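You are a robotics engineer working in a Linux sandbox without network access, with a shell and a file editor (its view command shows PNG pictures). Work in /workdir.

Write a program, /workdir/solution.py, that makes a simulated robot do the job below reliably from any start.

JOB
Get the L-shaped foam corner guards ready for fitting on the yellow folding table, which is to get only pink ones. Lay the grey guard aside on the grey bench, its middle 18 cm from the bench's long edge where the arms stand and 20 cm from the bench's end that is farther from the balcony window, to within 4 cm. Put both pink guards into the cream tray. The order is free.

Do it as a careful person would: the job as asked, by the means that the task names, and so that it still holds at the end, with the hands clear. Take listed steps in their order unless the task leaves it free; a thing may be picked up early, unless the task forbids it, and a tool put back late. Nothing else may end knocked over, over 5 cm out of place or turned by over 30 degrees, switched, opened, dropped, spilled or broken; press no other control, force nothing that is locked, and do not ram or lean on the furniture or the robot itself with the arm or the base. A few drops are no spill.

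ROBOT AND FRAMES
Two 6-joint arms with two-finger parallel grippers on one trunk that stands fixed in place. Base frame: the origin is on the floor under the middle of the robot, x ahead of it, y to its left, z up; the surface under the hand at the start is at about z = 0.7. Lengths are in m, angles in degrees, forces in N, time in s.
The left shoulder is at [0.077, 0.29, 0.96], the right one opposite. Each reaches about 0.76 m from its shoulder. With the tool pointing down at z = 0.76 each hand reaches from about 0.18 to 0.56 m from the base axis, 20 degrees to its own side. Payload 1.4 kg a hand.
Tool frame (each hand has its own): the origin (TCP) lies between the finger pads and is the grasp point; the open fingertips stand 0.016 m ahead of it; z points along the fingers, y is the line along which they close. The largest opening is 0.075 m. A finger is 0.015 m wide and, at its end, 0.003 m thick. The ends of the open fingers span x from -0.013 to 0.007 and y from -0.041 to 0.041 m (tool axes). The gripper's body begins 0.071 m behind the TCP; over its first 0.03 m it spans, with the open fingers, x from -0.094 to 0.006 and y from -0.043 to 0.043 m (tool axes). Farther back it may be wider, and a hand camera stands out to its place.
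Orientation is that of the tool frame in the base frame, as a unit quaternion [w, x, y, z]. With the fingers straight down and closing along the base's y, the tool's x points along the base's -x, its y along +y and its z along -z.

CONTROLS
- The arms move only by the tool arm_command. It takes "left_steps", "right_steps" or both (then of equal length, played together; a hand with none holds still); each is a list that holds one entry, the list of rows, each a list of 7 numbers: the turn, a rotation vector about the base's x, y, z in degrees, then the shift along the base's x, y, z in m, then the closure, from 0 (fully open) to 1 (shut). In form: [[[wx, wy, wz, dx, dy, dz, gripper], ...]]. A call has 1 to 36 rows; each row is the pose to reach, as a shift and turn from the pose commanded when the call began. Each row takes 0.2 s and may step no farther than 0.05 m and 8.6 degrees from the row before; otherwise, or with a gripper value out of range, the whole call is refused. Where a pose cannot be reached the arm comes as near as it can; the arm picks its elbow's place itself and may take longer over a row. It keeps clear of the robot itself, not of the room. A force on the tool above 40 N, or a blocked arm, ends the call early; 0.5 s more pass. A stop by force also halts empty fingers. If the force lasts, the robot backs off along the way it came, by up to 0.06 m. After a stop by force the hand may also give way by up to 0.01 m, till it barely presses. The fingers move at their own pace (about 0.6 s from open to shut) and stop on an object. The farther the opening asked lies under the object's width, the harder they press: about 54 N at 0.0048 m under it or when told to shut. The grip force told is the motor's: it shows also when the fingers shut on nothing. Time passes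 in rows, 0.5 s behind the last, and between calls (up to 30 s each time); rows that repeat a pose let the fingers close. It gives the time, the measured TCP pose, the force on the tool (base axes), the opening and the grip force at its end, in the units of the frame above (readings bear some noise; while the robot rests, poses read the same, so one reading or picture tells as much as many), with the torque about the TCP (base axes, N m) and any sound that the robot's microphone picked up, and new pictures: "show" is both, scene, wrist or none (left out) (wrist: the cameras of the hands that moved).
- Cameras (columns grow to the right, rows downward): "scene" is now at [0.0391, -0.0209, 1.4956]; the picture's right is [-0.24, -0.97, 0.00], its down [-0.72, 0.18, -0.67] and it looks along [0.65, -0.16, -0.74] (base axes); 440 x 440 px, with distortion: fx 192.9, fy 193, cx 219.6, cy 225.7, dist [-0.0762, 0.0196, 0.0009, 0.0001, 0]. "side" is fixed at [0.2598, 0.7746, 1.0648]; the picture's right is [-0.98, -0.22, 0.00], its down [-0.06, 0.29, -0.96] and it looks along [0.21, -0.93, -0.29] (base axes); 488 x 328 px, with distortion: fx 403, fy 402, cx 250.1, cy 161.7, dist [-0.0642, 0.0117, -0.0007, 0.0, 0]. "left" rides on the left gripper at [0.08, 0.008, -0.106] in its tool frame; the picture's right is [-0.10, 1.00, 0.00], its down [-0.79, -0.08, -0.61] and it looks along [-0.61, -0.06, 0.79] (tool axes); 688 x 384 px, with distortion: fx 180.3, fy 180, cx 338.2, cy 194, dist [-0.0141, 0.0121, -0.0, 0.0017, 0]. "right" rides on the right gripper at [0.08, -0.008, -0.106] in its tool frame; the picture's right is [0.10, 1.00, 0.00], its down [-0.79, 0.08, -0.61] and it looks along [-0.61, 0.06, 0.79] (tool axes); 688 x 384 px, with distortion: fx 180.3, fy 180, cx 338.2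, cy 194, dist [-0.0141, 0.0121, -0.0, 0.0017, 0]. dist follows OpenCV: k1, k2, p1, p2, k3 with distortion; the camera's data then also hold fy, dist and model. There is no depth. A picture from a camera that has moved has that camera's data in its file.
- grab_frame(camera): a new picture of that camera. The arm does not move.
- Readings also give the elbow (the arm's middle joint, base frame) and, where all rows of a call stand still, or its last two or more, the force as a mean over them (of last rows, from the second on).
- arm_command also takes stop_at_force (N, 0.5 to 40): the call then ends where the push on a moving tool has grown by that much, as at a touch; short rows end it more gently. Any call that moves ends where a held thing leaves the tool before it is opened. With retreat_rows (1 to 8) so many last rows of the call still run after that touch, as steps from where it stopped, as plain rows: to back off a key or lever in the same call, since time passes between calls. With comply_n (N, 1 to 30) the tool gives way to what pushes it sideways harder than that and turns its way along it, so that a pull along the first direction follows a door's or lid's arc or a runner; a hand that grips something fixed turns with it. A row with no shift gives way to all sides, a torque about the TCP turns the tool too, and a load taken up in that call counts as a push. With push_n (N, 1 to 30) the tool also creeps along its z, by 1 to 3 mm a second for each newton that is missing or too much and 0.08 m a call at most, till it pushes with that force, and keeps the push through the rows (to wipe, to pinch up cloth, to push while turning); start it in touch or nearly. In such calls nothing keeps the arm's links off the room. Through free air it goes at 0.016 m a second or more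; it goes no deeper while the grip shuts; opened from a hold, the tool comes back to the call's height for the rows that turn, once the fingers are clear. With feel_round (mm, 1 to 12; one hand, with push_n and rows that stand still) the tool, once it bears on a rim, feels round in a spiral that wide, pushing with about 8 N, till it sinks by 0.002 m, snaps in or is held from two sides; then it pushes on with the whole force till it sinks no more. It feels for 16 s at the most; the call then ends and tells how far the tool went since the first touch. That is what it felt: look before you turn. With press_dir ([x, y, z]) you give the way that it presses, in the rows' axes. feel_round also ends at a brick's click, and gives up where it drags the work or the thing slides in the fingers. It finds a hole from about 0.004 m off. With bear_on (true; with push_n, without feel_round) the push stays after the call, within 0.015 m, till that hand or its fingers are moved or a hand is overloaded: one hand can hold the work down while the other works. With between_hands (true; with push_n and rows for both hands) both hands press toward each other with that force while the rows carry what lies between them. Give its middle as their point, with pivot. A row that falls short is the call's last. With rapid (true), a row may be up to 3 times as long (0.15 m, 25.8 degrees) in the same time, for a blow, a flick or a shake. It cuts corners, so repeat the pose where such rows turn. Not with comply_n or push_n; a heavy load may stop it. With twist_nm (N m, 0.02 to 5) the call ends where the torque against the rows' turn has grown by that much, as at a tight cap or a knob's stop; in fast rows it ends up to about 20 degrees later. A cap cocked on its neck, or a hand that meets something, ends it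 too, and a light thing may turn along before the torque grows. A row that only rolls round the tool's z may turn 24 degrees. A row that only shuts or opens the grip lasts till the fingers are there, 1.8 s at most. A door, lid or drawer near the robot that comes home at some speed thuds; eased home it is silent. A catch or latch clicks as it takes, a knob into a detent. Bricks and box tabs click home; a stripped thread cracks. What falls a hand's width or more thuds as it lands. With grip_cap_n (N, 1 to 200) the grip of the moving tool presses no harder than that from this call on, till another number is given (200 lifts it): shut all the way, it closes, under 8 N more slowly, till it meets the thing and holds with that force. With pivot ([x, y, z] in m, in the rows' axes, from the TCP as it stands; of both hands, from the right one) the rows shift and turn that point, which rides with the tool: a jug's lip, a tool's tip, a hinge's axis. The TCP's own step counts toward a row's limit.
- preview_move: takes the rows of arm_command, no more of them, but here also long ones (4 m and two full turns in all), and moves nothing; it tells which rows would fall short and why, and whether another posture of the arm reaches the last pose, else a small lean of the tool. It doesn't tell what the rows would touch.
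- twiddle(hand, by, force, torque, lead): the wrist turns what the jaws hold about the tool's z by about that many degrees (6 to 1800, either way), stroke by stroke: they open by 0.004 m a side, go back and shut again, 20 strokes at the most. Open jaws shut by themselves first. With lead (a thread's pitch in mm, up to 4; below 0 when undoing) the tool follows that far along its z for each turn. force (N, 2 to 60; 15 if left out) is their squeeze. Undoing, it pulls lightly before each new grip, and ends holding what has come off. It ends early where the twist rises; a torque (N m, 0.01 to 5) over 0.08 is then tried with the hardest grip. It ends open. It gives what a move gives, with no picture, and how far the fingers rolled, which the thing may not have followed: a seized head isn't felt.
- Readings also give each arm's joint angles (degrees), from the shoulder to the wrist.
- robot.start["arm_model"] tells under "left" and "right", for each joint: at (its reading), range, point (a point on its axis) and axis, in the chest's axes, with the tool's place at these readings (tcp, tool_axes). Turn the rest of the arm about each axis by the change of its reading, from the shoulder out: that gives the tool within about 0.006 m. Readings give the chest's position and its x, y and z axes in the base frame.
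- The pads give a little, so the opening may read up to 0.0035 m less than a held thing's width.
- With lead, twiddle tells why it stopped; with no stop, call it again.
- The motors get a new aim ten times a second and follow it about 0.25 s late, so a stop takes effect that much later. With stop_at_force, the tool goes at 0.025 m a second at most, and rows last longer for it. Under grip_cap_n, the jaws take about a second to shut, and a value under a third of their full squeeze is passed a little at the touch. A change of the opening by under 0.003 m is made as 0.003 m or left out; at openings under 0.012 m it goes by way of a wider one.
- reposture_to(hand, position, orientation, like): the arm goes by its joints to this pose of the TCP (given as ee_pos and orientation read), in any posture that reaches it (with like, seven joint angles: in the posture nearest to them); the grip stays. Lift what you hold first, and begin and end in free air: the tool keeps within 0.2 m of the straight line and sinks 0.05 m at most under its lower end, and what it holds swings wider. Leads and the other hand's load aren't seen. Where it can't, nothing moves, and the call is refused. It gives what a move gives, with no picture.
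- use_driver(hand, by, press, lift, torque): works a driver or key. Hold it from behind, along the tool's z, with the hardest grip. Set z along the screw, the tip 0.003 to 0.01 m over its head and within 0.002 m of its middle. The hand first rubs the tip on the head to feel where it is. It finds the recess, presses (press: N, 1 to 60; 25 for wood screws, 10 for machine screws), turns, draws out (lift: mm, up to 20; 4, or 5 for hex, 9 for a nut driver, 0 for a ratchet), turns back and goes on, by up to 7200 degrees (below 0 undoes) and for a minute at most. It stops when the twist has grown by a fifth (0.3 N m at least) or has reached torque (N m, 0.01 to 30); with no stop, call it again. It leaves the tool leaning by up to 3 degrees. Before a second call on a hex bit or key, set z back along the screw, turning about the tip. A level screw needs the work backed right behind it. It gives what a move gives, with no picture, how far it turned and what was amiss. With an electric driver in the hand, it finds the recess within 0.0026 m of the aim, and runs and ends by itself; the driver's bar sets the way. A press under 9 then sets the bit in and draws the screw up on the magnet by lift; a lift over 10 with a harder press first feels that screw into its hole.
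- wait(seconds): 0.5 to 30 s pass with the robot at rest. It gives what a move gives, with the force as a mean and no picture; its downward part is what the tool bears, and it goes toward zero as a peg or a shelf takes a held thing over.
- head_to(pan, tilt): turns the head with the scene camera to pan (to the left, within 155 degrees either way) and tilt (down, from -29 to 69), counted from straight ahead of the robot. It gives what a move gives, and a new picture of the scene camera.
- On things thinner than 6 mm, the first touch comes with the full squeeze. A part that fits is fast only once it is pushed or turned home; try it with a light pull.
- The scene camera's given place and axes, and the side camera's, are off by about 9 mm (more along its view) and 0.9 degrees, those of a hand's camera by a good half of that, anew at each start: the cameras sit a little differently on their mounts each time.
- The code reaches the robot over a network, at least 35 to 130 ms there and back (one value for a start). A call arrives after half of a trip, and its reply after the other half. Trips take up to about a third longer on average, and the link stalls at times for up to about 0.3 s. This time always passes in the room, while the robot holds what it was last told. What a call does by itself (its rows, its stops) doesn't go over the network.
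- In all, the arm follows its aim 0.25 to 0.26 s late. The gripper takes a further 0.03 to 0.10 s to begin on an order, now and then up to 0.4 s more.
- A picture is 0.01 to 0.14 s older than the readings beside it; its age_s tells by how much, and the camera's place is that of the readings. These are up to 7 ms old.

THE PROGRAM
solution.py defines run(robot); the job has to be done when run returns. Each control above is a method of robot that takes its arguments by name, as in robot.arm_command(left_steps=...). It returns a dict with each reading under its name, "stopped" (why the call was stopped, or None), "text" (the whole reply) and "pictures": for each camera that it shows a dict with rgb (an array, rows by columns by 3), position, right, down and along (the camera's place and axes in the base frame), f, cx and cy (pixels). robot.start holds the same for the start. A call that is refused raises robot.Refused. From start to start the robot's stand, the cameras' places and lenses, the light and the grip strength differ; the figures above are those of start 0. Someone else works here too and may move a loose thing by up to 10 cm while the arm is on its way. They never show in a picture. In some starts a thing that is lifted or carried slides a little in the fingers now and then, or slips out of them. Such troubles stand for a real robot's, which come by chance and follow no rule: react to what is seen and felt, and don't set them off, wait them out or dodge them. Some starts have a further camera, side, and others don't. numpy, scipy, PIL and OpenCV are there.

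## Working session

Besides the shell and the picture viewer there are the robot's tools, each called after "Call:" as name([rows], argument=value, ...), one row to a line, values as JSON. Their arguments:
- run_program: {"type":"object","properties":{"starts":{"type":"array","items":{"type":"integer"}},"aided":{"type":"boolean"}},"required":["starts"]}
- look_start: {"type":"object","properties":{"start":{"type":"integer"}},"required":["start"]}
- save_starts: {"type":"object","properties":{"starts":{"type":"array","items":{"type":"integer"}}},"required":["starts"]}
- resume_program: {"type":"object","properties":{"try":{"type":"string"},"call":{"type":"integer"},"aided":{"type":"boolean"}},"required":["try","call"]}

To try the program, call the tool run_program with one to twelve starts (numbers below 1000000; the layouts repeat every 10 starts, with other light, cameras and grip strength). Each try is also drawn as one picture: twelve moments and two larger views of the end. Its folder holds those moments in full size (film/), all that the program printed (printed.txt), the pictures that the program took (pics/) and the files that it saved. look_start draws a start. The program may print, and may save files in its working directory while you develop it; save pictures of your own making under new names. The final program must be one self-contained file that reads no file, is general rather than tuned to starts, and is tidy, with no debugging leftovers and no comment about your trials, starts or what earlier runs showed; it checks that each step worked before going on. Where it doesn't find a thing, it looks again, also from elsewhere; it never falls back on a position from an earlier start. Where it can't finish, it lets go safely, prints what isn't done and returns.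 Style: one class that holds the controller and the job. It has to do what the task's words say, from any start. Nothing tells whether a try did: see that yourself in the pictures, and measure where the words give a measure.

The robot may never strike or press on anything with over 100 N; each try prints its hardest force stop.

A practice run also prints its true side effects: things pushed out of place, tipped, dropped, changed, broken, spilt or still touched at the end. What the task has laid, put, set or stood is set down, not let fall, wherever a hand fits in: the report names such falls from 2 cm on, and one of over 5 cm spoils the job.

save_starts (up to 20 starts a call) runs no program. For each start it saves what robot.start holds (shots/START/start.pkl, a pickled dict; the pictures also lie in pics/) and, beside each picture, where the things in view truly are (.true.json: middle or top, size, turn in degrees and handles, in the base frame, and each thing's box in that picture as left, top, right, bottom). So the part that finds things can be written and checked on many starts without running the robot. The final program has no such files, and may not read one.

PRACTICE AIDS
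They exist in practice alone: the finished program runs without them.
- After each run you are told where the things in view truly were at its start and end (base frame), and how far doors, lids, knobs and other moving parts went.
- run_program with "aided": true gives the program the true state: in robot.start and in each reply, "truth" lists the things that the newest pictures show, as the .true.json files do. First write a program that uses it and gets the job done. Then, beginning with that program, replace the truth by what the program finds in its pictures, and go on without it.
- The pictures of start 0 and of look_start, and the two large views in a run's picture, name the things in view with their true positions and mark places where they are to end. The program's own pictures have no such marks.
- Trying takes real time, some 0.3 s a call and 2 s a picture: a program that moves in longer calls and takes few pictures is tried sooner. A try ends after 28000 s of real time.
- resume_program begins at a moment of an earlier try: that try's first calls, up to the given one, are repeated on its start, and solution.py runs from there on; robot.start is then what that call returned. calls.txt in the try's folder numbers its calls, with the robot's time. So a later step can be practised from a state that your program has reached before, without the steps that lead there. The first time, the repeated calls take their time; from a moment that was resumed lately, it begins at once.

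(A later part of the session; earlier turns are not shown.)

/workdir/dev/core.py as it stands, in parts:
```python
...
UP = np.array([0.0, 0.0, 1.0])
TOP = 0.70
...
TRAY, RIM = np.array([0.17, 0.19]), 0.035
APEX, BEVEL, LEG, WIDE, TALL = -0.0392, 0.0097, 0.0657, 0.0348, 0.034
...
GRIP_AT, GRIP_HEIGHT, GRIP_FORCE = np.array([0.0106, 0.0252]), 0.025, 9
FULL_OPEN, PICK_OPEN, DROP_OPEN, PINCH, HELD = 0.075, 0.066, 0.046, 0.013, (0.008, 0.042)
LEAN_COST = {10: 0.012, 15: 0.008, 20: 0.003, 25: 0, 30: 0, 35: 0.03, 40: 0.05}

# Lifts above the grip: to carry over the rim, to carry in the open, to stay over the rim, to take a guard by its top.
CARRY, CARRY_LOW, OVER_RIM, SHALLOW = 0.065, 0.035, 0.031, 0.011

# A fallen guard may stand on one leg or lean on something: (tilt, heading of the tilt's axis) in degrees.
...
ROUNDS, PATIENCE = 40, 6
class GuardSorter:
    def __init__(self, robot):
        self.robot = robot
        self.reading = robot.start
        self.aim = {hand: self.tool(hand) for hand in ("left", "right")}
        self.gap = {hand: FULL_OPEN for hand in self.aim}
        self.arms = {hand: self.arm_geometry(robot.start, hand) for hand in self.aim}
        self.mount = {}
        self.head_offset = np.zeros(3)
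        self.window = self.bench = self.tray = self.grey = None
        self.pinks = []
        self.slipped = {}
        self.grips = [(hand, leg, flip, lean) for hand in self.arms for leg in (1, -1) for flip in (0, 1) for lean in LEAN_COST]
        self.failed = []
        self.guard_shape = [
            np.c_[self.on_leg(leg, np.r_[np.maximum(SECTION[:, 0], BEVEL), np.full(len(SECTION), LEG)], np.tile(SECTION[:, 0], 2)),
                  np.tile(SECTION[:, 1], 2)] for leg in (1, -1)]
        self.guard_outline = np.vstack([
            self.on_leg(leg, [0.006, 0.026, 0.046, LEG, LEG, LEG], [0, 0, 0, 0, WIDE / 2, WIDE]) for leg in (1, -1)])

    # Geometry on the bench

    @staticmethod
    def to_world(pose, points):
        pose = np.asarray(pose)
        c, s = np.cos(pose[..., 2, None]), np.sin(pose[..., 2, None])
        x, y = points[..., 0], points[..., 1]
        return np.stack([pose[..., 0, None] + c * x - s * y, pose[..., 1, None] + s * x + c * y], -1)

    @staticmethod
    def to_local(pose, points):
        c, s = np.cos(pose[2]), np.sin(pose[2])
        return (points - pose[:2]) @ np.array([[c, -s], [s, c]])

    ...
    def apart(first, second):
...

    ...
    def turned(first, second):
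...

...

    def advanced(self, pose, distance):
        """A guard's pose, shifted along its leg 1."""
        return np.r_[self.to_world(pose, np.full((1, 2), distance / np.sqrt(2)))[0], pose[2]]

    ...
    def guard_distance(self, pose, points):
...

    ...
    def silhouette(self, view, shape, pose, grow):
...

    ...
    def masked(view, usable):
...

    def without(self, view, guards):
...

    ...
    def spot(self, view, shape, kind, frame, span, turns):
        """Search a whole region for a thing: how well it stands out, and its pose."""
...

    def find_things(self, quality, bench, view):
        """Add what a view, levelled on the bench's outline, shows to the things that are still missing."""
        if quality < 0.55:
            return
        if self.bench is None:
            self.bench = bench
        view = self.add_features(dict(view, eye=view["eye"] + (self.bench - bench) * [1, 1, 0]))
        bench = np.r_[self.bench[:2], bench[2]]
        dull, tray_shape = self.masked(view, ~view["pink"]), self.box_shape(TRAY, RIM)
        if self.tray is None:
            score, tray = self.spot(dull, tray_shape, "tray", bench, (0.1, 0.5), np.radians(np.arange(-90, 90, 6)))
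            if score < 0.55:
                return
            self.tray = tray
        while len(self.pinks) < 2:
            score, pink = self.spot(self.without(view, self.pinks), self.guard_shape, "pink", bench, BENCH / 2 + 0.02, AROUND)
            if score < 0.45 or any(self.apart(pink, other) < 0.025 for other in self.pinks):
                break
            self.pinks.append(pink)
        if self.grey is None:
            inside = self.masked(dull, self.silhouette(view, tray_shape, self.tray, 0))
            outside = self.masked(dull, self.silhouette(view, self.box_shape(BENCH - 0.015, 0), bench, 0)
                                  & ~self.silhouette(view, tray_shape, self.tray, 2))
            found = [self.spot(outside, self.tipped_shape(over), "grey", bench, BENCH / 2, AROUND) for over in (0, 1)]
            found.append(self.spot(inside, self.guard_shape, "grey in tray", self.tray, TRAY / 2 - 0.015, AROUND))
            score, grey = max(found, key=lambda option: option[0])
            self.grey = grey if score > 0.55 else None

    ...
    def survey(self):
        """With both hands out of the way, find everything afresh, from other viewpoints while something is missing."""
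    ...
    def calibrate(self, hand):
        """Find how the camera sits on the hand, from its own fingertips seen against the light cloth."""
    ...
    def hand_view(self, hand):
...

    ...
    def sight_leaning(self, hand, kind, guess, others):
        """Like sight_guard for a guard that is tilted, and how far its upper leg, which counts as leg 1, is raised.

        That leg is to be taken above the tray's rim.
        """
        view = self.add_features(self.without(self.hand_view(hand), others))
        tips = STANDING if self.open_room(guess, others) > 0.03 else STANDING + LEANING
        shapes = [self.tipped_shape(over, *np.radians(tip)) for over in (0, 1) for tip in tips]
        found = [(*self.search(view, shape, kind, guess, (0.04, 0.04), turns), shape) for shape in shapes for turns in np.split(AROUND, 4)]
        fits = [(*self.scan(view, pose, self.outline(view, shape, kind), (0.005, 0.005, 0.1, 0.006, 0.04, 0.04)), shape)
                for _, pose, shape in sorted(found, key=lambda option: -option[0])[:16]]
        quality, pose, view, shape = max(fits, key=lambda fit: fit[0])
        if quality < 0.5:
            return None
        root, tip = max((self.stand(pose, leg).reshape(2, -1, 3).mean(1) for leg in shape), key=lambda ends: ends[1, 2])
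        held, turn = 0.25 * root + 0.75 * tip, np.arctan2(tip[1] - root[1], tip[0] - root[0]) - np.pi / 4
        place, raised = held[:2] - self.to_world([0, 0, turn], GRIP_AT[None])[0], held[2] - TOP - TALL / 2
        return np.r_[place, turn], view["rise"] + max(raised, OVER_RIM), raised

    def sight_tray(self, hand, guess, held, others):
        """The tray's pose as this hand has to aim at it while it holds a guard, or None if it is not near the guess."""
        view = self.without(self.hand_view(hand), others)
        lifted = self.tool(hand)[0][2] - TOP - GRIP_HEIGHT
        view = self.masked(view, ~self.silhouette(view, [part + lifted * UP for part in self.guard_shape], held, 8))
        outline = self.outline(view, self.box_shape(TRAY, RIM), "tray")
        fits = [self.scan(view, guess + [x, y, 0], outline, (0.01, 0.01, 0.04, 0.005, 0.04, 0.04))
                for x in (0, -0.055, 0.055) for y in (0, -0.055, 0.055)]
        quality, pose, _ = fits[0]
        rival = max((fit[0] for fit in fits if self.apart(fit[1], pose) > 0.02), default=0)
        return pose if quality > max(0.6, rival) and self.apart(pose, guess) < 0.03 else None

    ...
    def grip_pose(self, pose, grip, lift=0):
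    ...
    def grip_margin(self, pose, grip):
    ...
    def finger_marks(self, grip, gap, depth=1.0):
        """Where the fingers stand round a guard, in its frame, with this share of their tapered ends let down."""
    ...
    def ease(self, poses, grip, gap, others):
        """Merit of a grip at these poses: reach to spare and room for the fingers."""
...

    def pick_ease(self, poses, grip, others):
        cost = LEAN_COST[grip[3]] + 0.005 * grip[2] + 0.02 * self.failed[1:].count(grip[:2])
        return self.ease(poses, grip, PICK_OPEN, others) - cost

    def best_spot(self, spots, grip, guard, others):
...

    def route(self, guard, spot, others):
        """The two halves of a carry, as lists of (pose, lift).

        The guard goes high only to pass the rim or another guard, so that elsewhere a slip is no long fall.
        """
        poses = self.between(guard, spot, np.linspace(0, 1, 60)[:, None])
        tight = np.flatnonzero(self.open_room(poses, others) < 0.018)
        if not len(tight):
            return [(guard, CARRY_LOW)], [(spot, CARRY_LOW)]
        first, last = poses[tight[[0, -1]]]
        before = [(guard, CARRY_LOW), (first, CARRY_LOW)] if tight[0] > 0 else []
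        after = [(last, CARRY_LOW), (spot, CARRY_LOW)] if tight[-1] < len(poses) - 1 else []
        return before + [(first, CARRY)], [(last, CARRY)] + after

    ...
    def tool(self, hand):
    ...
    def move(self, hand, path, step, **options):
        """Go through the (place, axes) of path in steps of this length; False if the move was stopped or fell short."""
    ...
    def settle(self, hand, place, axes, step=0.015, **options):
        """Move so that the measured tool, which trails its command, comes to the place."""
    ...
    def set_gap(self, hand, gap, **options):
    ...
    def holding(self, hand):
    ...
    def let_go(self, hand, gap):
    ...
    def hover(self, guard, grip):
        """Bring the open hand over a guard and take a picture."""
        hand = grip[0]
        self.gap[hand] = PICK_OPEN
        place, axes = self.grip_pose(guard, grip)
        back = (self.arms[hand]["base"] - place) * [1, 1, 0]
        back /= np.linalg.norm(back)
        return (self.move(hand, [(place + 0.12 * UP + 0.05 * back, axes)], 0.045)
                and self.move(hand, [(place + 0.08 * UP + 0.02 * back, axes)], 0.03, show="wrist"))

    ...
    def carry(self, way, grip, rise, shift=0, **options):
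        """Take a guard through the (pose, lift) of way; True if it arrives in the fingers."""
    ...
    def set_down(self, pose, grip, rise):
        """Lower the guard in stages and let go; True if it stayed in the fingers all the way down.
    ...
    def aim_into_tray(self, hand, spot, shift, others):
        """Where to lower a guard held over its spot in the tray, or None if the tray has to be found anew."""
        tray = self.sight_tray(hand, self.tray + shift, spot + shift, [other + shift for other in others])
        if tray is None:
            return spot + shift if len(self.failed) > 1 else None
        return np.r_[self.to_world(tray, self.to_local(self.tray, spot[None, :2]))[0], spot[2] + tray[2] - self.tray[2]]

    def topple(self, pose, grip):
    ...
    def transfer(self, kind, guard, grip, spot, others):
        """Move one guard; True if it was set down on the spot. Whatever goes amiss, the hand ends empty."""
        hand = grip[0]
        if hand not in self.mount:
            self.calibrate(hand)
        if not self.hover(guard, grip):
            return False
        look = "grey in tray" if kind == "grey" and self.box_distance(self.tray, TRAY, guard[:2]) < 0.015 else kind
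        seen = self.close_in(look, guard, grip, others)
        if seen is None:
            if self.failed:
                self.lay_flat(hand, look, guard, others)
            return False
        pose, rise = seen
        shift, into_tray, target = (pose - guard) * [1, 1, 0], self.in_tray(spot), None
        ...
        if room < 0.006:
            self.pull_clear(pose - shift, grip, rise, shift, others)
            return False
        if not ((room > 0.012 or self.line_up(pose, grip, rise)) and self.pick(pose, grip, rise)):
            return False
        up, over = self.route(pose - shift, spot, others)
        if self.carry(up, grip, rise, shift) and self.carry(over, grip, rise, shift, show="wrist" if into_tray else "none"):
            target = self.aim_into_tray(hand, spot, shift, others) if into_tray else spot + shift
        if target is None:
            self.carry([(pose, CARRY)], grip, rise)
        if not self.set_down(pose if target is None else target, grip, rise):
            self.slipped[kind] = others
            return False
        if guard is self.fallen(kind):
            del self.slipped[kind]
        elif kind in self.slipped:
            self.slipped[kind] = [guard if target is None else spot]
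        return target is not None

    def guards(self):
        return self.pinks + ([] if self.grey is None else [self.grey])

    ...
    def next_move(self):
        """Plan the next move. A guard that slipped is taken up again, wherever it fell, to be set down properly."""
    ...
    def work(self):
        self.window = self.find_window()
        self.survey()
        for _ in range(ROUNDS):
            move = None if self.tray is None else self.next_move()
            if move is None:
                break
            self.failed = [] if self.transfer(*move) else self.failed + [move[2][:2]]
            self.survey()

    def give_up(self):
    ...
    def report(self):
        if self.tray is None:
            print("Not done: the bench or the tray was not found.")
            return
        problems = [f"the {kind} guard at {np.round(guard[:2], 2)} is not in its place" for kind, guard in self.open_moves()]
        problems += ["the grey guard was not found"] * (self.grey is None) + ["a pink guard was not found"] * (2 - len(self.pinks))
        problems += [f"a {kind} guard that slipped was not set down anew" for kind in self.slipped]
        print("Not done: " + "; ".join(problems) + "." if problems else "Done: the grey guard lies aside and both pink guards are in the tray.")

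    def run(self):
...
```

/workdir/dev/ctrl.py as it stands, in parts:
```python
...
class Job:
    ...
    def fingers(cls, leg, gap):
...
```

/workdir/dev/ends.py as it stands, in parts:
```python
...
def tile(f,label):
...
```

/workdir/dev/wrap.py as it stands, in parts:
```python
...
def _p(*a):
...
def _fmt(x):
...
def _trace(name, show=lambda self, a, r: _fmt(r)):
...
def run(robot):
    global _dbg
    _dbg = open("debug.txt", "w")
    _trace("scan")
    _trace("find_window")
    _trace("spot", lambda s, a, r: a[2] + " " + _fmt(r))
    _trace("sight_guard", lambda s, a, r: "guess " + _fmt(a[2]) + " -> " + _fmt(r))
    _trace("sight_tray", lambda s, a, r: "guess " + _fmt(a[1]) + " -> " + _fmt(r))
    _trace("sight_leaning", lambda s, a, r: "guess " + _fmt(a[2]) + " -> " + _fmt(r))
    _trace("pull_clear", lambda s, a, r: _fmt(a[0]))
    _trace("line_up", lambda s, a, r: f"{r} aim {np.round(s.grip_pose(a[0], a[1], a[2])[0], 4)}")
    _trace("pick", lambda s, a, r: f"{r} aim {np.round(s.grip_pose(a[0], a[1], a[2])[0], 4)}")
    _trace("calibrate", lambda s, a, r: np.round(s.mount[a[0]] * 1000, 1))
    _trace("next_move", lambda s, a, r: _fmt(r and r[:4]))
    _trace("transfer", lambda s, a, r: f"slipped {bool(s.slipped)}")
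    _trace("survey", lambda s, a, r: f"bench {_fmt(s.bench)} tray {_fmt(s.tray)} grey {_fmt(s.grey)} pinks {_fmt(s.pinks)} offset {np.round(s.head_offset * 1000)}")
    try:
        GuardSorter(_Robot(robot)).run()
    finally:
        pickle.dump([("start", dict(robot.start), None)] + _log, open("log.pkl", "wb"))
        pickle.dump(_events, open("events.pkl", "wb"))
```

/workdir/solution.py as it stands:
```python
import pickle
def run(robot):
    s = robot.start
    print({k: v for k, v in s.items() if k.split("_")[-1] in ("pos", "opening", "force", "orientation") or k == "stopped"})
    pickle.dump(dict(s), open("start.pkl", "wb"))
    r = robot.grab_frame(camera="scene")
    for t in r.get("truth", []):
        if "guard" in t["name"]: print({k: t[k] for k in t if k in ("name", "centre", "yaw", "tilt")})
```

```bash
cd /workdir; cat > dev/tr.py <<'E'
import sys,pickle,numpy as np
L=pickle.load(open(f'runs/{sys.argv[1]}/log.pkl','rb'))
for i in range(int(sys.argv[2]),min(int(sys.argv[3])+1,len(L))):
    tag,r=L[i][:2]
    h=min(('left','right'),key=lambda h:r[h+'_ee_pos'][2])
    print(i,r['t'],tag,h,r[h+'_ee_pos'],r[h+'_force'],r[h+'_opening'],r[h+'_grip_force'],(r['stopped'] or '')[:50])
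    for t in r.get('truth',[]):
        if 'guard' in t['name'] and 'centre' in t: print('        ',t['name'],t['centre'],t['yaw'],t['tilt'])
E
python dev/tr.py 039_start200 29 37; echo; python dev/tr.py 039_start204 12 19; echo;  python dev/tr.py 040_start200 24 32
```

```text
29 61.9 pick/transfer left [0.501, 0.086, 0.7271] [1.9, -0.4, 0.6] 0.066 0.1 
         spare corner guard [0.504, -0.298, 0.717] -91.0 90
         corner guard [0.492, 0.12, 0.717] -90.0 90
         guard tray [0.49, -0.08, 0.717] -90.0 0
         corner guard [0.512, 0.28, 0.717] -90.0 90
30 66.0 set_gap/pick left [0.5005, 0.0854, 0.727] [1.7, -0.2, -0.1] 0.0273 4.4 
         spare corner guard [0.504, -0.298, 0.717] -91.0 90
         corner guard [0.492, 0.12, 0.718] -92.0 91
         guard tray [0.49, -0.08, 0.717] -90.0 0
         corner guard [0.512, 0.28, 0.717] -90.0 90
31 67.6 carry/transfer left [0.4973, 0.088, 0.7649] [-1.1, 0.1, -2.7] 0.0254 6.0 
         spare corner guard [0.504, -0.298, 0.717] -91.0 90
         corner guard [0.488, 0.121, 0.756] -92.0 90
         guard tray [0.49, -0.08, 0.717] -90.0 0
         corner guard [0.512, 0.28, 0.717] -90.0 90
32 68.6 carry/transfer left [0.5054, 0.0838, 0.7774] [-0.6, 0.7, -1.8] 0.0254 5.1 
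         spare corner guard [0.504, -0.298, 0.717] -91.0 90
         corner guard [0.497, 0.118, 0.768] -92.0 91
         guard tray [0.49, -0.08, 0.717] -90.0 0
         corner guard [0.512, 0.28, 0.717] -90.0 90
33 71.0 carry/transfer left [0.4998, 0.0456, 0.785] [0.3, 0.3, 0.3] 0.0 3.8 stopped in row 3 (left hand): the held thing left 
         spare corner guard [0.504, -0.298, 0.717] -91.0 90
         corner guard [0.506, 0.103, 0.717] -55.0 90
         guard tray [0.509, -0.025, 0.717] -91.0 0
         corner guard [0.512, 0.28, 0.717] -90.0 90
34 72.4 set_gap/let_go left [0.4997, 0.0454, 0.7849] [0.1, 0.4, 0.3] 0.0456 0.0 
         spare corner guard [0.504, -0.298, 0.717] -91.0 90
         corner guard [0.506, 0.103, 0.717] -55.0 90
         guard tray [0.509, -0.025, 0.717] -91.0 0
         corner guard [0.512, 0.28, 0.717] -90.0 90
35 73.4 park/survey left [0.494, 0.0486, 0.7874] [-0.2, -0.9, -1.9] 0.0456 0.0 
         spare corner guard [0.504, -0.298, 0.717] -91.0 90
         corner guard [0.506, 0.103, 0.717] -55.0 90
         guard tray [0.509, -0.025, 0.717] -91.0 0
         corner guard [0.512, 0.28, 0.717] -90.0 90
36 77.1 park/survey left [0.2195, 0.5479, 0.9487] [-1.5, -4.5, -2.4] 0.0456 0.0 
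         spare corner guard [0.504, -0.298, 0.717] -91.0 90
         corner guard [0.506, 0.103, 0.717] -55.0 90
         guard tray [0.509, -0.025, 0.717] -91.0 0
         corner guard [0.512, 0.28, 0.717] -90.0 90
37 78.3 look_with_head/survey left [0.2196, 0.5479, 0.9488] [-0.9, -4.2, -2.7] 0.0456 0.0 
         spare corner guard [0.504, -0.298, 0.717] -91.0 90
         corner guard [0.506, 0.103, 0.717] -55.0 90
         guard tray [0.509, -0.025, 0.717] -91.0 0
         corner guard [0.512, 0.28, 0.717] -90.0 90

12 29.7 carry/transfer right [0.5699, -0.1024, 0.7735] [5.7, 1.8, -1.0] 0.0237 5.6 
         spare corner guard [0.56, -0.128, 0.773] -89.0 95
         corner guard [0.542, 0.12, 0.717] -90.0 90
         guard tray [0.54, -0.08, 0.717] -90.0 0
         corner guard [0.562, 0.28, 0.717] -90.0 90
13 30.9 carry/transfer right [0.5671, -0.1406, 0.7721] [5.4, 2.1, -1.7] 0.0237 5.9 
         spare corner guard [0.557, -0.166, 0.772] -89.0 95
         corner guard [0.542, 0.12, 0.717] -90.0 90
         guard tray [0.54, -0.08, 0.717] -90.0 0
         corner guard [0.562, 0.28, 0.717] -90.0 90
14 32.2 carry/transfer right [0.5658, -0.1832, 0.7711] [5.4, 1.2, -1.8] 0.0237 6.7 
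         spare corner guard [0.556, -0.209, 0.772] -89.0 95
         corner guard [0.542, 0.12, 0.717] -90.0 90
         guard tray [0.54, -0.08, 0.717] -90.0 0
         corner guard [0.562, 0.28, 0.717] -90.0 90
15 33.6 carry/transfer right [0.5658, -0.2206, 0.7719] [-2.5, 0.1, 1.3] 0.0198 5.8 stopped in row 3 (right hand): the held thing left
         spare corner guard [0.562, -0.246, 0.732] -101.0 149
         corner guard [0.542, 0.12, 0.717] -90.0 90
         guard tray [0.54, -0.08, 0.717] -90.0 0
         corner guard [0.562, 0.28, 0.717] -90.0 90
16 35.0 carry/transfer right [0.5642, -0.1995, 0.7763] [0.8, 1.0, 0.2] 0.012 5.3 stopped in row 2 (right hand): the held thing left
         spare corner guard [0.555, -0.225, 0.735] -117.0 150
         corner guard [0.542, 0.12, 0.717] -90.0 90
         guard tray [0.54, -0.08, 0.717] -90.0 0
         corner guard [0.562, 0.28, 0.717] -90.0 90
17 37.1 set_down/transfer right [0.5708, -0.0891, 0.7589] [-2.8, -1.2, 1.1] 0.0 27.4 stopped in row 9 (right hand): the held thing left
         spare corner guard [0.574, -0.194, 0.717] -137.0 89
         corner guard [0.542, 0.12, 0.717] -90.0 90
         guard tray [0.536, -0.04, 0.717] -86.0 0
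         corner guard [0.562, 0.28, 0.717] -90.0 90
18 38.8 set_gap/let_go right [0.5709, -0.0893, 0.7591] [-0.2, -0.5, 0.8] 0.0458 0.2 
         spare corner guard [0.574, -0.194, 0.717] -137.0 90
         corner guard [0.542, 0.12, 0.717] -90.0 90
         guard tray [0.536, -0.04, 0.717] -86.0 0
         corner guard [0.562, 0.28, 0.717] -90.0 90
19 40.2 park/survey right [0.5676, -0.0899, 0.7896] [0.1, 0.0, -1.8] 0.0458 0.0 
         spare corner guard [0.574, -0.194, 0.717] -137.0 90
         corner guard [0.542, 0.12, 0.717] -90.0 90
         guard tray [0.536, -0.04, 0.717] -86.0 0
         corner guard [0.562, 0.28, 0.717] -90.0 90

24 56.0 pick/transfer left [0.501, 0.0856, 0.7282] [1.9, -1.0, -0.2] 0.066 0.0 
         spare corner guard [0.501, -0.299, 0.717] -93.0 90
         corner guard [0.492, 0.12, 0.717] -90.0 90
         guard tray [0.49, -0.08, 0.717] -90.0 0
         corner guard [0.512, 0.28, 0.717] -90.0 90
25 60.1 set_gap/pick left [0.5, 0.0851, 0.7272] [1.2, -0.5, -0.2] 0.0279 4.1 
         spare corner guard [0.501, -0.299, 0.717] -93.0 90
         corner guard [0.492, 0.119, 0.718] -92.0 91
         guard tray [0.49, -0.08, 0.717] -90.0 0
         corner guard [0.512, 0.28, 0.717] -90.0 90
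26 61.9 carry/transfer left [0.4998, 0.0874, 0.7872] [0.6, -0.9, -1.4] 0.0257 5.3 
         spare corner guard [0.501, -0.299, 0.717] -93.0 90
         corner guard [0.491, 0.12, 0.778] -93.0 91
         guard tray [0.49, -0.08, 0.717] -90.0 0
         corner guard [0.512, 0.28, 0.717] -90.0 90
27 64.1 carry/transfer left [0.4739, -0.0641, 0.8013] [-0.1, 0.8, -0.3] 0.0257 4.9 
         spare corner guard [0.501, -0.299, 0.717] -93.0 90
         corner guard [0.455, -0.035, 0.792] -49.0 95
         guard tray [0.49, -0.08, 0.717] -90.0 0
         corner guard [0.512, 0.28, 0.717] -90.0 90
28 67.4 set_down/transfer left [0.4731, -0.0647, 0.7777] [2.0, -3.1, -0.5] 0.009 0.0 stopped in row 3 (left hand): the held thing left 
         spare corner guard [0.501, -0.299, 0.717] -93.0 90
         corner guard [0.469, -0.026, 0.719] -45.0 90
         guard tray [0.49, -0.08, 0.717] -90.0 0
         corner guard [0.512, 0.28, 0.717] -90.0 90
29 69.0 set_down/transfer left [0.4757, -0.0716, 0.743] [0.1, -0.5, 2.1] 0.0 0.0 
         spare corner guard [0.501, -0.299, 0.717] -93.0 90
         corner guard [0.469, -0.025, 0.719] -45.0 90
         guard tray [0.49, -0.078, 0.717] -90.0 0
         corner guard [0.512, 0.28, 0.717] -90.0 90
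30 70.5 set_gap/let_go left [0.4745, -0.0713, 0.7399] [-0.5, 0.2, 2.8] 0.0456 0.0 
         spare corner guard [0.501, -0.299, 0.717] -93.0 90
         corner guard [0.469, 0.0, 0.719] -46.0 90
         guard tray [0.489, -0.055, 0.717] -91.0 0
         corner guard [0.512, 0.28, 0.717] -90.0 90
31 72.1 park/survey left [0.4675, -0.0641, 0.7881] [0.1, 0.6, -1.0] 0.0456 0.0 
         spare corner guard [0.501, -0.299, 0.717] -93.0 90
         corner guard [0.464, 0.007, 0.719] -47.0 90
         guard tray [0.486, -0.047, 0.717] -92.0 0
         corner guard [0.512, 0.28, 0.717] -90.0 90
32 76.0 park/survey left [0.2186, 0.5477, 0.9494] [-1.0, -3.4, -2.2] 0.0456 0.0 
         spare corner guard [0.501, -0.299, 0.717] -93.0 90
         corner guard [0.464, 0.007, 0.719] -47.0 90
         guard tray [0.486, -0.047, 0.717] -92.0 0
         corner guard [0.512, 0.28, 0.717] -90.0 90
```

```bash
cd /workdir; python - <<'E'
s=open('dev/core.py').read()
def rep(a,b):
    global s
    assert s.count(a)==1,(s.count(a),a)
    s=s.replace(a,b)
rep('''        self.slipped = {}
''','''        self.slipped = {}
        self.before_slip = None
''')
rep('''    @staticmethod
    def on_leg(leg, along, inward):
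''','''    def moved_along(self, poses, source, target):
        """Where poses go if they ride on a thing that goes from source to target."""
        rows = np.atleast_2d(poses)
        return np.c_[self.to_world(target, self.to_local(source, rows[:, :2])), rows[:, 2] + target[2] - source[2]].reshape(poses.shape)

    @staticmethod
    def on_leg(leg, along, inward):
''')
rep('''    def advanced(self, pose, distance):
''','''    def held_at(self, place, heading):
        """The pose of a guard whose leg 1 has this heading and is held at this place."""
        turn = heading - np.pi / 4
        return np.r_[place[:2] - self.to_world([0, 0, turn], GRIP_AT[None])[0], turn]

    def advanced(self, pose, distance):
''')
rep('''        held, turn = 0.25 * root + 0.75 * tip, np.arctan2(tip[1] - root[1], tip[0] - root[0]) - np.pi / 4
        place, raised = held[:2] - self.to_world([0, 0, turn], GRIP_AT[None])[0], held[2] - TOP - TALL / 2
        return np.r_[place, turn], view["rise"] + max(raised, OVER_RIM), raised
''','''        held = 0.25 * root + 0.75 * tip
        raised = held[2] - TOP - TALL / 2
        return self.held_at(held, np.arctan2(tip[1] - root[1], tip[0] - root[0])), view["rise"] + max(raised, OVER_RIM), raised
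''')
rep('''    def sight_tray(self, hand, guess, held, others):
        """The tray's pose as this hand has to aim at it while it holds a guard, or None if it is not near the guess."""
        view = self.without(self.hand_view(hand), others)
        lifted = self.tool(hand)[0][2] - TOP - GRIP_HEIGHT
        view = self.masked(view, ~self.silhouette(view, [part + lifted * UP for part in self.guard_shape], held, 8))
''','''    def sight_tray(self, hand, guess, others, held=None):
        """The tray's pose as this hand, which may hold a guard, has to aim at it, or None if it is not near the guess."""
        view = self.without(self.hand_view(hand), others)
        if held is not None:
            lifted = self.tool(hand)[0][2] - TOP - GRIP_HEIGHT
            view = self.masked(view, ~self.silhouette(view, [part + lifted * UP for part in self.guard_shape], held, 8))
''')
rep('''        tray = self.sight_tray(hand, self.tray + shift, spot + shift, [other + shift for other in others])
''','''        tray = self.sight_tray(hand, self.tray + shift, [other + shift for other in others], spot + shift)
''')
rep('''        return np.r_[self.to_world(tray, self.to_local(self.tray, spot[None, :2]))[0], spot[2] + tray[2] - self.tray[2]]
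''','''        return self.moved_along(spot, self.tray, tray)
''')
rep('''        hand = grip[0]
        self.gap[hand] = PICK_OPEN
        place, axes = self.grip_pose(guard, grip)
''','''        hand = grip[0]
        if hand not in self.mount:
            self.calibrate(hand)
        self.gap[hand] = PICK_OPEN
        place, axes = self.grip_pose(guard, grip)
''')
rep('''        if hand not in self.mount:
            self.calibrate(hand)
        if not self.hover(guard, grip):
''','''        if not self.hover(guard, grip):
''')
rep('''        if target is None:
            self.carry([(pose, CARRY)], grip, rise)
        if not self.set_down(pose if target is None else target, grip, rise):
            self.slipped[kind] = others
''','''        if target is None and self.holding(hand):
            place, axes = self.aim[hand]
            self.move(hand, [(place + DROOP * UP, axes), self.grip_pose(pose, grip, rise + CARRY + DROOP)], 0.025)
        if not self.set_down(pose if target is None else target, grip, rise):
            self.slipped[kind] = others
            self.before_slip = self.before_slip or (self.tray, self.bench)
''')
rep('''# Lifts above the grip: to carry over the rim, to carry in the open, to stay over the rim, to take a guard by its top.
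CARRY, CARRY_LOW, OVER_RIM, SHALLOW = 0.065, 0.035, 0.031, 0.011
''','''# Lifts above the grip: to carry over the rim, to carry in the open, to stay over the rim, to take a guard by its top,
# and the further lift for a guard that may hang down from the fingers.
CARRY, CARRY_LOW, OVER_RIM, SHALLOW, DROOP = 0.065, 0.035, 0.031, 0.011, 0.02
''')
rep('''    def route(self, guard, spot, others):
''','''    def plan_slide(self, home):
        """A grip on a free stretch of the tray's wall for the way home, and its place as the pose of a guard."""
        walls = [self.held_at(self.to_world(self.tray + [0, 0, turn], np.array([[along, across / 2]]))[0], self.tray[2] + turn)
                 for turn, across in zip(np.arange(4) * np.pi / 2, np.tile(TRAY[::-1], 2)) for along in np.linspace(-0.05, 0.05, 11)]
        starts = np.array(walls)
        ends = self.moved_along(starts, self.tray, home)
        options = []
        for grip in (grip for grip in self.grips if grip[1] == 1):
            marks = self.to_world(starts, self.finger_marks(grip, DROP_OPEN))
            room = np.minimum.reduce([np.full(len(starts), 0.02)] + [self.guard_distance(guard, marks).min(-1) for guard in self.guards()])
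            reach = np.minimum(self.grip_margin(starts, grip), self.grip_margin(ends, grip))
            merit = np.where((reach > 0) & (room > 0.004), np.minimum(reach, 0.025) + 2 * room - self.grip_cost(grip), -np.inf)
            options.append((merit.max(), grip, starts[merit.argmax()]))
        merit, grip, start = max(options, key=lambda option: option[0])
        return (home, grip, start) if np.isfinite(merit) else None

    def route(self, guard, spot, others):
''')
rep('''    def pick_ease(self, poses, grip, others):
        cost = LEAN_COST[grip[3]] + 0.005 * grip[2] + 0.02 * self.failed[1:].count(grip[:2])
        return self.ease(poses, grip, PICK_OPEN, others) - cost
''','''    def grip_cost(self, grip):
        return LEAN_COST[grip[3]] + 0.005 * grip[2] + 0.02 * self.failed[1:].count(grip[:2])

    def pick_ease(self, poses, grip, others):
        return self.ease(poses, grip, PICK_OPEN, others) - self.grip_cost(grip)
''')
rep('''    def guards(self):
''','''    def slide_tray(self, home, grip, wall):
        """Take the tray by its wall and slide it home."""
        hand = grip[0]
        tray = self.sight_tray(hand, self.tray, self.guards()) if self.hover(wall, grip) else None
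        if tray is None:
            return
        start = self.moved_along(wall, self.tray, tray)
        self.gap[hand] = DROP_OPEN
        if all(self.settle(hand, *self.grip_pose(start, grip, lift)) for lift in (0.05, OVER_RIM, 0.004)):
            self.set_gap(hand, 0, grip_cap_n=GRIP_FORCE)
            self.settle(hand, *self.grip_pose(start + self.moved_along(wall, self.tray, home) - wall, grip, 0.004), 0.008)
            self.let_go(hand, DROP_OPEN)

    def tray_home(self):
        """Where the tray stood before a slipping guard knocked it out of place, or None if it is in its place."""
        if self.before_slip is None:
            return None
        home = self.moved_along(*self.before_slip, self.bench)
        home[2] += np.round((self.tray[2] - home[2]) / (np.pi / 2)) * np.pi / 2
        return home if self.apart(home, self.tray) > 0.03 or self.turned(home, self.tray) > 0.3 else None

    def guards(self):
''')
rep('''            move = None if self.tray is None else self.next_move()
            if move is None:
                break
            self.failed = [] if self.transfer(*move) else self.failed + [move[2][:2]]
            self.survey()
''','''            if self.tray is None:
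                break
            if move := self.next_move():
                self.failed = [] if self.transfer(*move) else self.failed + [move[2][:2]]
            elif (home := self.tray_home()) is not None and len(self.failed) < PATIENCE and (slide := self.plan_slide(home)):
                self.slide_tray(*slide)
                self.failed.append(slide[1][:2])
            else:
                break
            self.survey()
''')
rep('''        problems += [f"a {kind} guard that slipped was not set down anew" for kind in self.slipped]
''','''        problems += [f"a {kind} guard that slipped was not set down anew" for kind in self.slipped]
        problems += ["the tray was knocked out of place"] * (self.tray_home() is not None)
''')
open('dev/core.py','w').write(s)
w=open('dev/wrap.py').read()
w=w.replace('''    _trace("pull_clear",''','''    _trace("plan_slide")
    _trace("pull_clear",''')
open('dev/wrap.py','w').write(w)
E
cat > dev/slide_test.py <<'E'


# ---- practice only: once the job is done, slide the tray away and back with the program's own routine ----
_work = GuardSorter.work


def _slide_test(self):
    _work(self)
    first = (self.tray, self.bench)
    rng = np.random.default_rng(int(abs(self.tray[0]) * 1e6))
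    away = np.array([rng.uniform(-0.04, 0.02), rng.uniform(0.045, 0.09), rng.uniform(-0.35, 0.35)])
    for place in ((self.tray + away, self.bench), first):
        self.before_slip, self.failed = place, []
        _p("      > TEST wants", _fmt(place[0]))
        for _ in range(4):
            home = self.tray_home()
            slide = home is not None and self.plan_slide(home)
            if not slide:
                break
            self.slide_tray(*slide)
            self.failed.append(slide[1][:2])
            self.survey()


GuardSorter.work = _slide_test
E
cat dev/core.py dev/wrap.py dev/slide_test.py > solution.py; python -c "import ast;ast.parse(open('solution.py').read())"; grep -c "" runs/071_start551000/calls.txt runs/071_start562111/calls.txt runs/071_start573222/calls.txt
```

```text
runs/071_start551000/calls.txt:65
runs/071_start562111/calls.txt:68
runs/071_start573222/calls.txt:66
```

Call:
run_program(starts=[230,231,232,233,234,235], aided=true)

```text
start 230: the program ran to its end; ended at 224 s after 90 calls; force stops 0; side effects: none; picture: runs/077_start230/film.png
truly, at the start (base frame, m): spare corner guard middle [0.512, -0.08, 0.719], turned -90.0 degrees; grey bench top [0.465, 0.105, 0.7], turned -90.0 degrees; corner guard middle [0.492, 0.12, 0.717], turned -90.0 degrees; guard tray middle [0.49, -0.08, 0.717], turned -90.0 degrees; corner guard middle [0.512, 0.28, 0.717], turned -90.0 degrees
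truly, at the end (base frame, m): spare corner guard middle [0.502, -0.308, 0.717], turned -89.0 degrees; grey bench top [0.465, 0.105, 0.7], turned -90.0 degrees; corner guard middle [0.455, -0.024, 0.719], turned -42.0 degrees; guard tray middle [0.496, -0.071, 0.717], turned -89.0 degrees; corner guard middle [0.523, -0.106, 0.719], turned -90.0 degrees
truly, parts that move: spray bottle trigger turns from 0 (shut) to 20 (open) degrees: -0 at the start, -0 to -0 on the way, -0 at the end
Done: the grey guard lies aside and both pink guards are in the tray.

start 231: the program ran to its end; ended at 238 s after 90 calls; force stops 0; side effects: none; picture: runs/077_start231/film.png
truly, at the start (base frame, m): spare corner guard middle [0.562, -0.08, 0.719], turned -90.0 degrees; grey bench top [0.515, 0.105, 0.7], turned -90.0 degrees; corner guard middle [0.542, 0.12, 0.717], turned -90.0 degrees; guard tray middle [0.54, -0.08, 0.717], turned -90.0 degrees; corner guard middle [0.562, 0.28, 0.717], turned -90.0 degrees
truly, at the end (base frame, m): spare corner guard middle [0.539, -0.291, 0.717], turned -89.0 degrees; grey bench top [0.515, 0.105, 0.7], turned -90.0 degrees; corner guard middle [0.493, -0.032, 0.719], turned -127.0 degrees; guard tray middle [0.541, -0.068, 0.717], turned -88.0 degrees; corner guard middle [0.564, -0.095, 0.719], turned -51.0 degrees
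Done: the grey guard lies aside and both pink guards are in the tray.

start 232: the program ran to its end; ended at 201 s after 75 calls; force stops 0; side effects: none; picture: runs/077_start232/film.png
truly, at the start (base frame, m): spare corner guard middle [0.512, -0.13, 0.719], turned -90.0 degrees; grey bench top [0.465, 0.055, 0.7], turned -90.0 degrees; corner guard middle [0.492, 0.07, 0.717], turned -90.0 degrees; guard tray middle [0.49, -0.13, 0.717], turned -90.0 degrees; corner guard middle [0.512, 0.23, 0.717], turned -90.0 degrees
truly, at the end (base frame, m): spare corner guard middle [0.503, -0.359, 0.717], turned -87.0 degrees; grey bench top [0.465, 0.055, 0.7], turned -90.0 degrees; corner guard middle [0.524, -0.178, 0.719], turned -38.0 degrees; guard tray middle [0.492, -0.122, 0.717], turned -89.0 degrees; corner guard middle [0.462, -0.086, 0.719], turned -121.0 degrees
truly, parts that move: spray bottle trigger turns from 0 (shut) to 20 (open) degrees: -0 at the start, -0 to -0 on the way, -0 at the end
Done: the grey guard lies aside and both pink guards are in the tray.

start 233: the program ran to its end; ended at 194 s after 77 calls; force stops 0; side effects: none; picture: runs/077_start233/film.png
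truly, at the start (base frame, m): spare corner guard middle [0.512, -0.08, 0.719], turned -90.0 degrees; grey bench top [0.465, 0.105, 0.7], turned -90.0 degrees; corner guard middle [0.492, 0.12, 0.717], turned -90.0 degrees; guard tray middle [0.49, -0.08, 0.717], turned -90.0 degrees; corner guard middle [0.512, 0.28, 0.717], turned -90.0 degrees
truly, at the end (base frame, m): spare corner guard middle [0.505, -0.294, 0.717], turned -85.0 degrees; grey bench top [0.465, 0.105, 0.7], turned -90.0 degrees; corner guard middle [0.455, -0.038, 0.719], turned -44.0 degrees; guard tray middle [0.49, -0.074, 0.717], turned -89.0 degrees; corner guard middle [0.455, -0.108, 0.719], turned -138.0 degrees
Done: the grey guard lies aside and both pink guards are in the tray.

start 234: the program ran to its end; ended at 232 s after 92 calls; force stops 0; side effects: none; picture: runs/077_start234/film.png
truly, at the start (base frame, m): spare corner guard middle [0.562, -0.08, 0.719], turned -90.0 degrees; grey bench top [0.515, 0.105, 0.7], turned -90.0 degrees; corner guard middle [0.542, 0.12, 0.717], turned -90.0 degrees; guard tray middle [0.54, -0.08, 0.717], turned -90.0 degrees; corner guard middle [0.562, 0.28, 0.717], turned -90.0 degrees
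truly, at the end (base frame, m): spare corner guard middle [0.542, -0.304, 0.717], turned -89.0 degrees; grey bench top [0.515, 0.105, 0.7], turned -90.0 degrees; corner guard middle [0.494, -0.033, 0.719], turned -131.0 degrees; guard tray middle [0.538, -0.073, 0.717], turned -90.0 degrees; corner guard middle [0.562, -0.095, 0.719], turned -90.0 degrees
truly, parts that move: inner table legs turns from 0 (shut) to 60 (open) degrees: -0 at the start, -0 to -0 on the way, -0 at the end
Done: the grey guard lies aside and both pink guards are in the tray.

start 235: the program ran to its end; ended at 231 s after 91 calls; force stops 0; side effects: none; picture: runs/077_start235/film.png
truly, at the start (base frame, m): spare corner guard middle [0.512, -0.13, 0.719], turned -90.0 degrees; grey bench top [0.465, 0.055, 0.7], turned -90.0 degrees; corner guard middle [0.492, 0.07, 0.717], turned -90.0 degrees; guard tray middle [0.49, -0.13, 0.717], turned -90.0 degrees; corner guard middle [0.512, 0.23, 0.717], turned -90.0 degrees
truly, at the end (base frame, m): spare corner guard middle [0.504, -0.34, 0.717], turned -82.0 degrees; grey bench top [0.465, 0.055, 0.7], turned -90.0 degrees; corner guard middle [0.457, -0.072, 0.719], turned -140.0 degrees; guard tray middle [0.487, -0.122, 0.717], turned -90.0 degrees; corner guard middle [0.512, -0.14, 0.719], turned -89.0 degrees
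truly, parts that move: inner table legs turns from 0 (shut) to 60 (open) degrees: -0 at the start, -0 to -0 on the way, -0 at the end
Done: the grey guard lies aside and both pink guards are in the tray.
```

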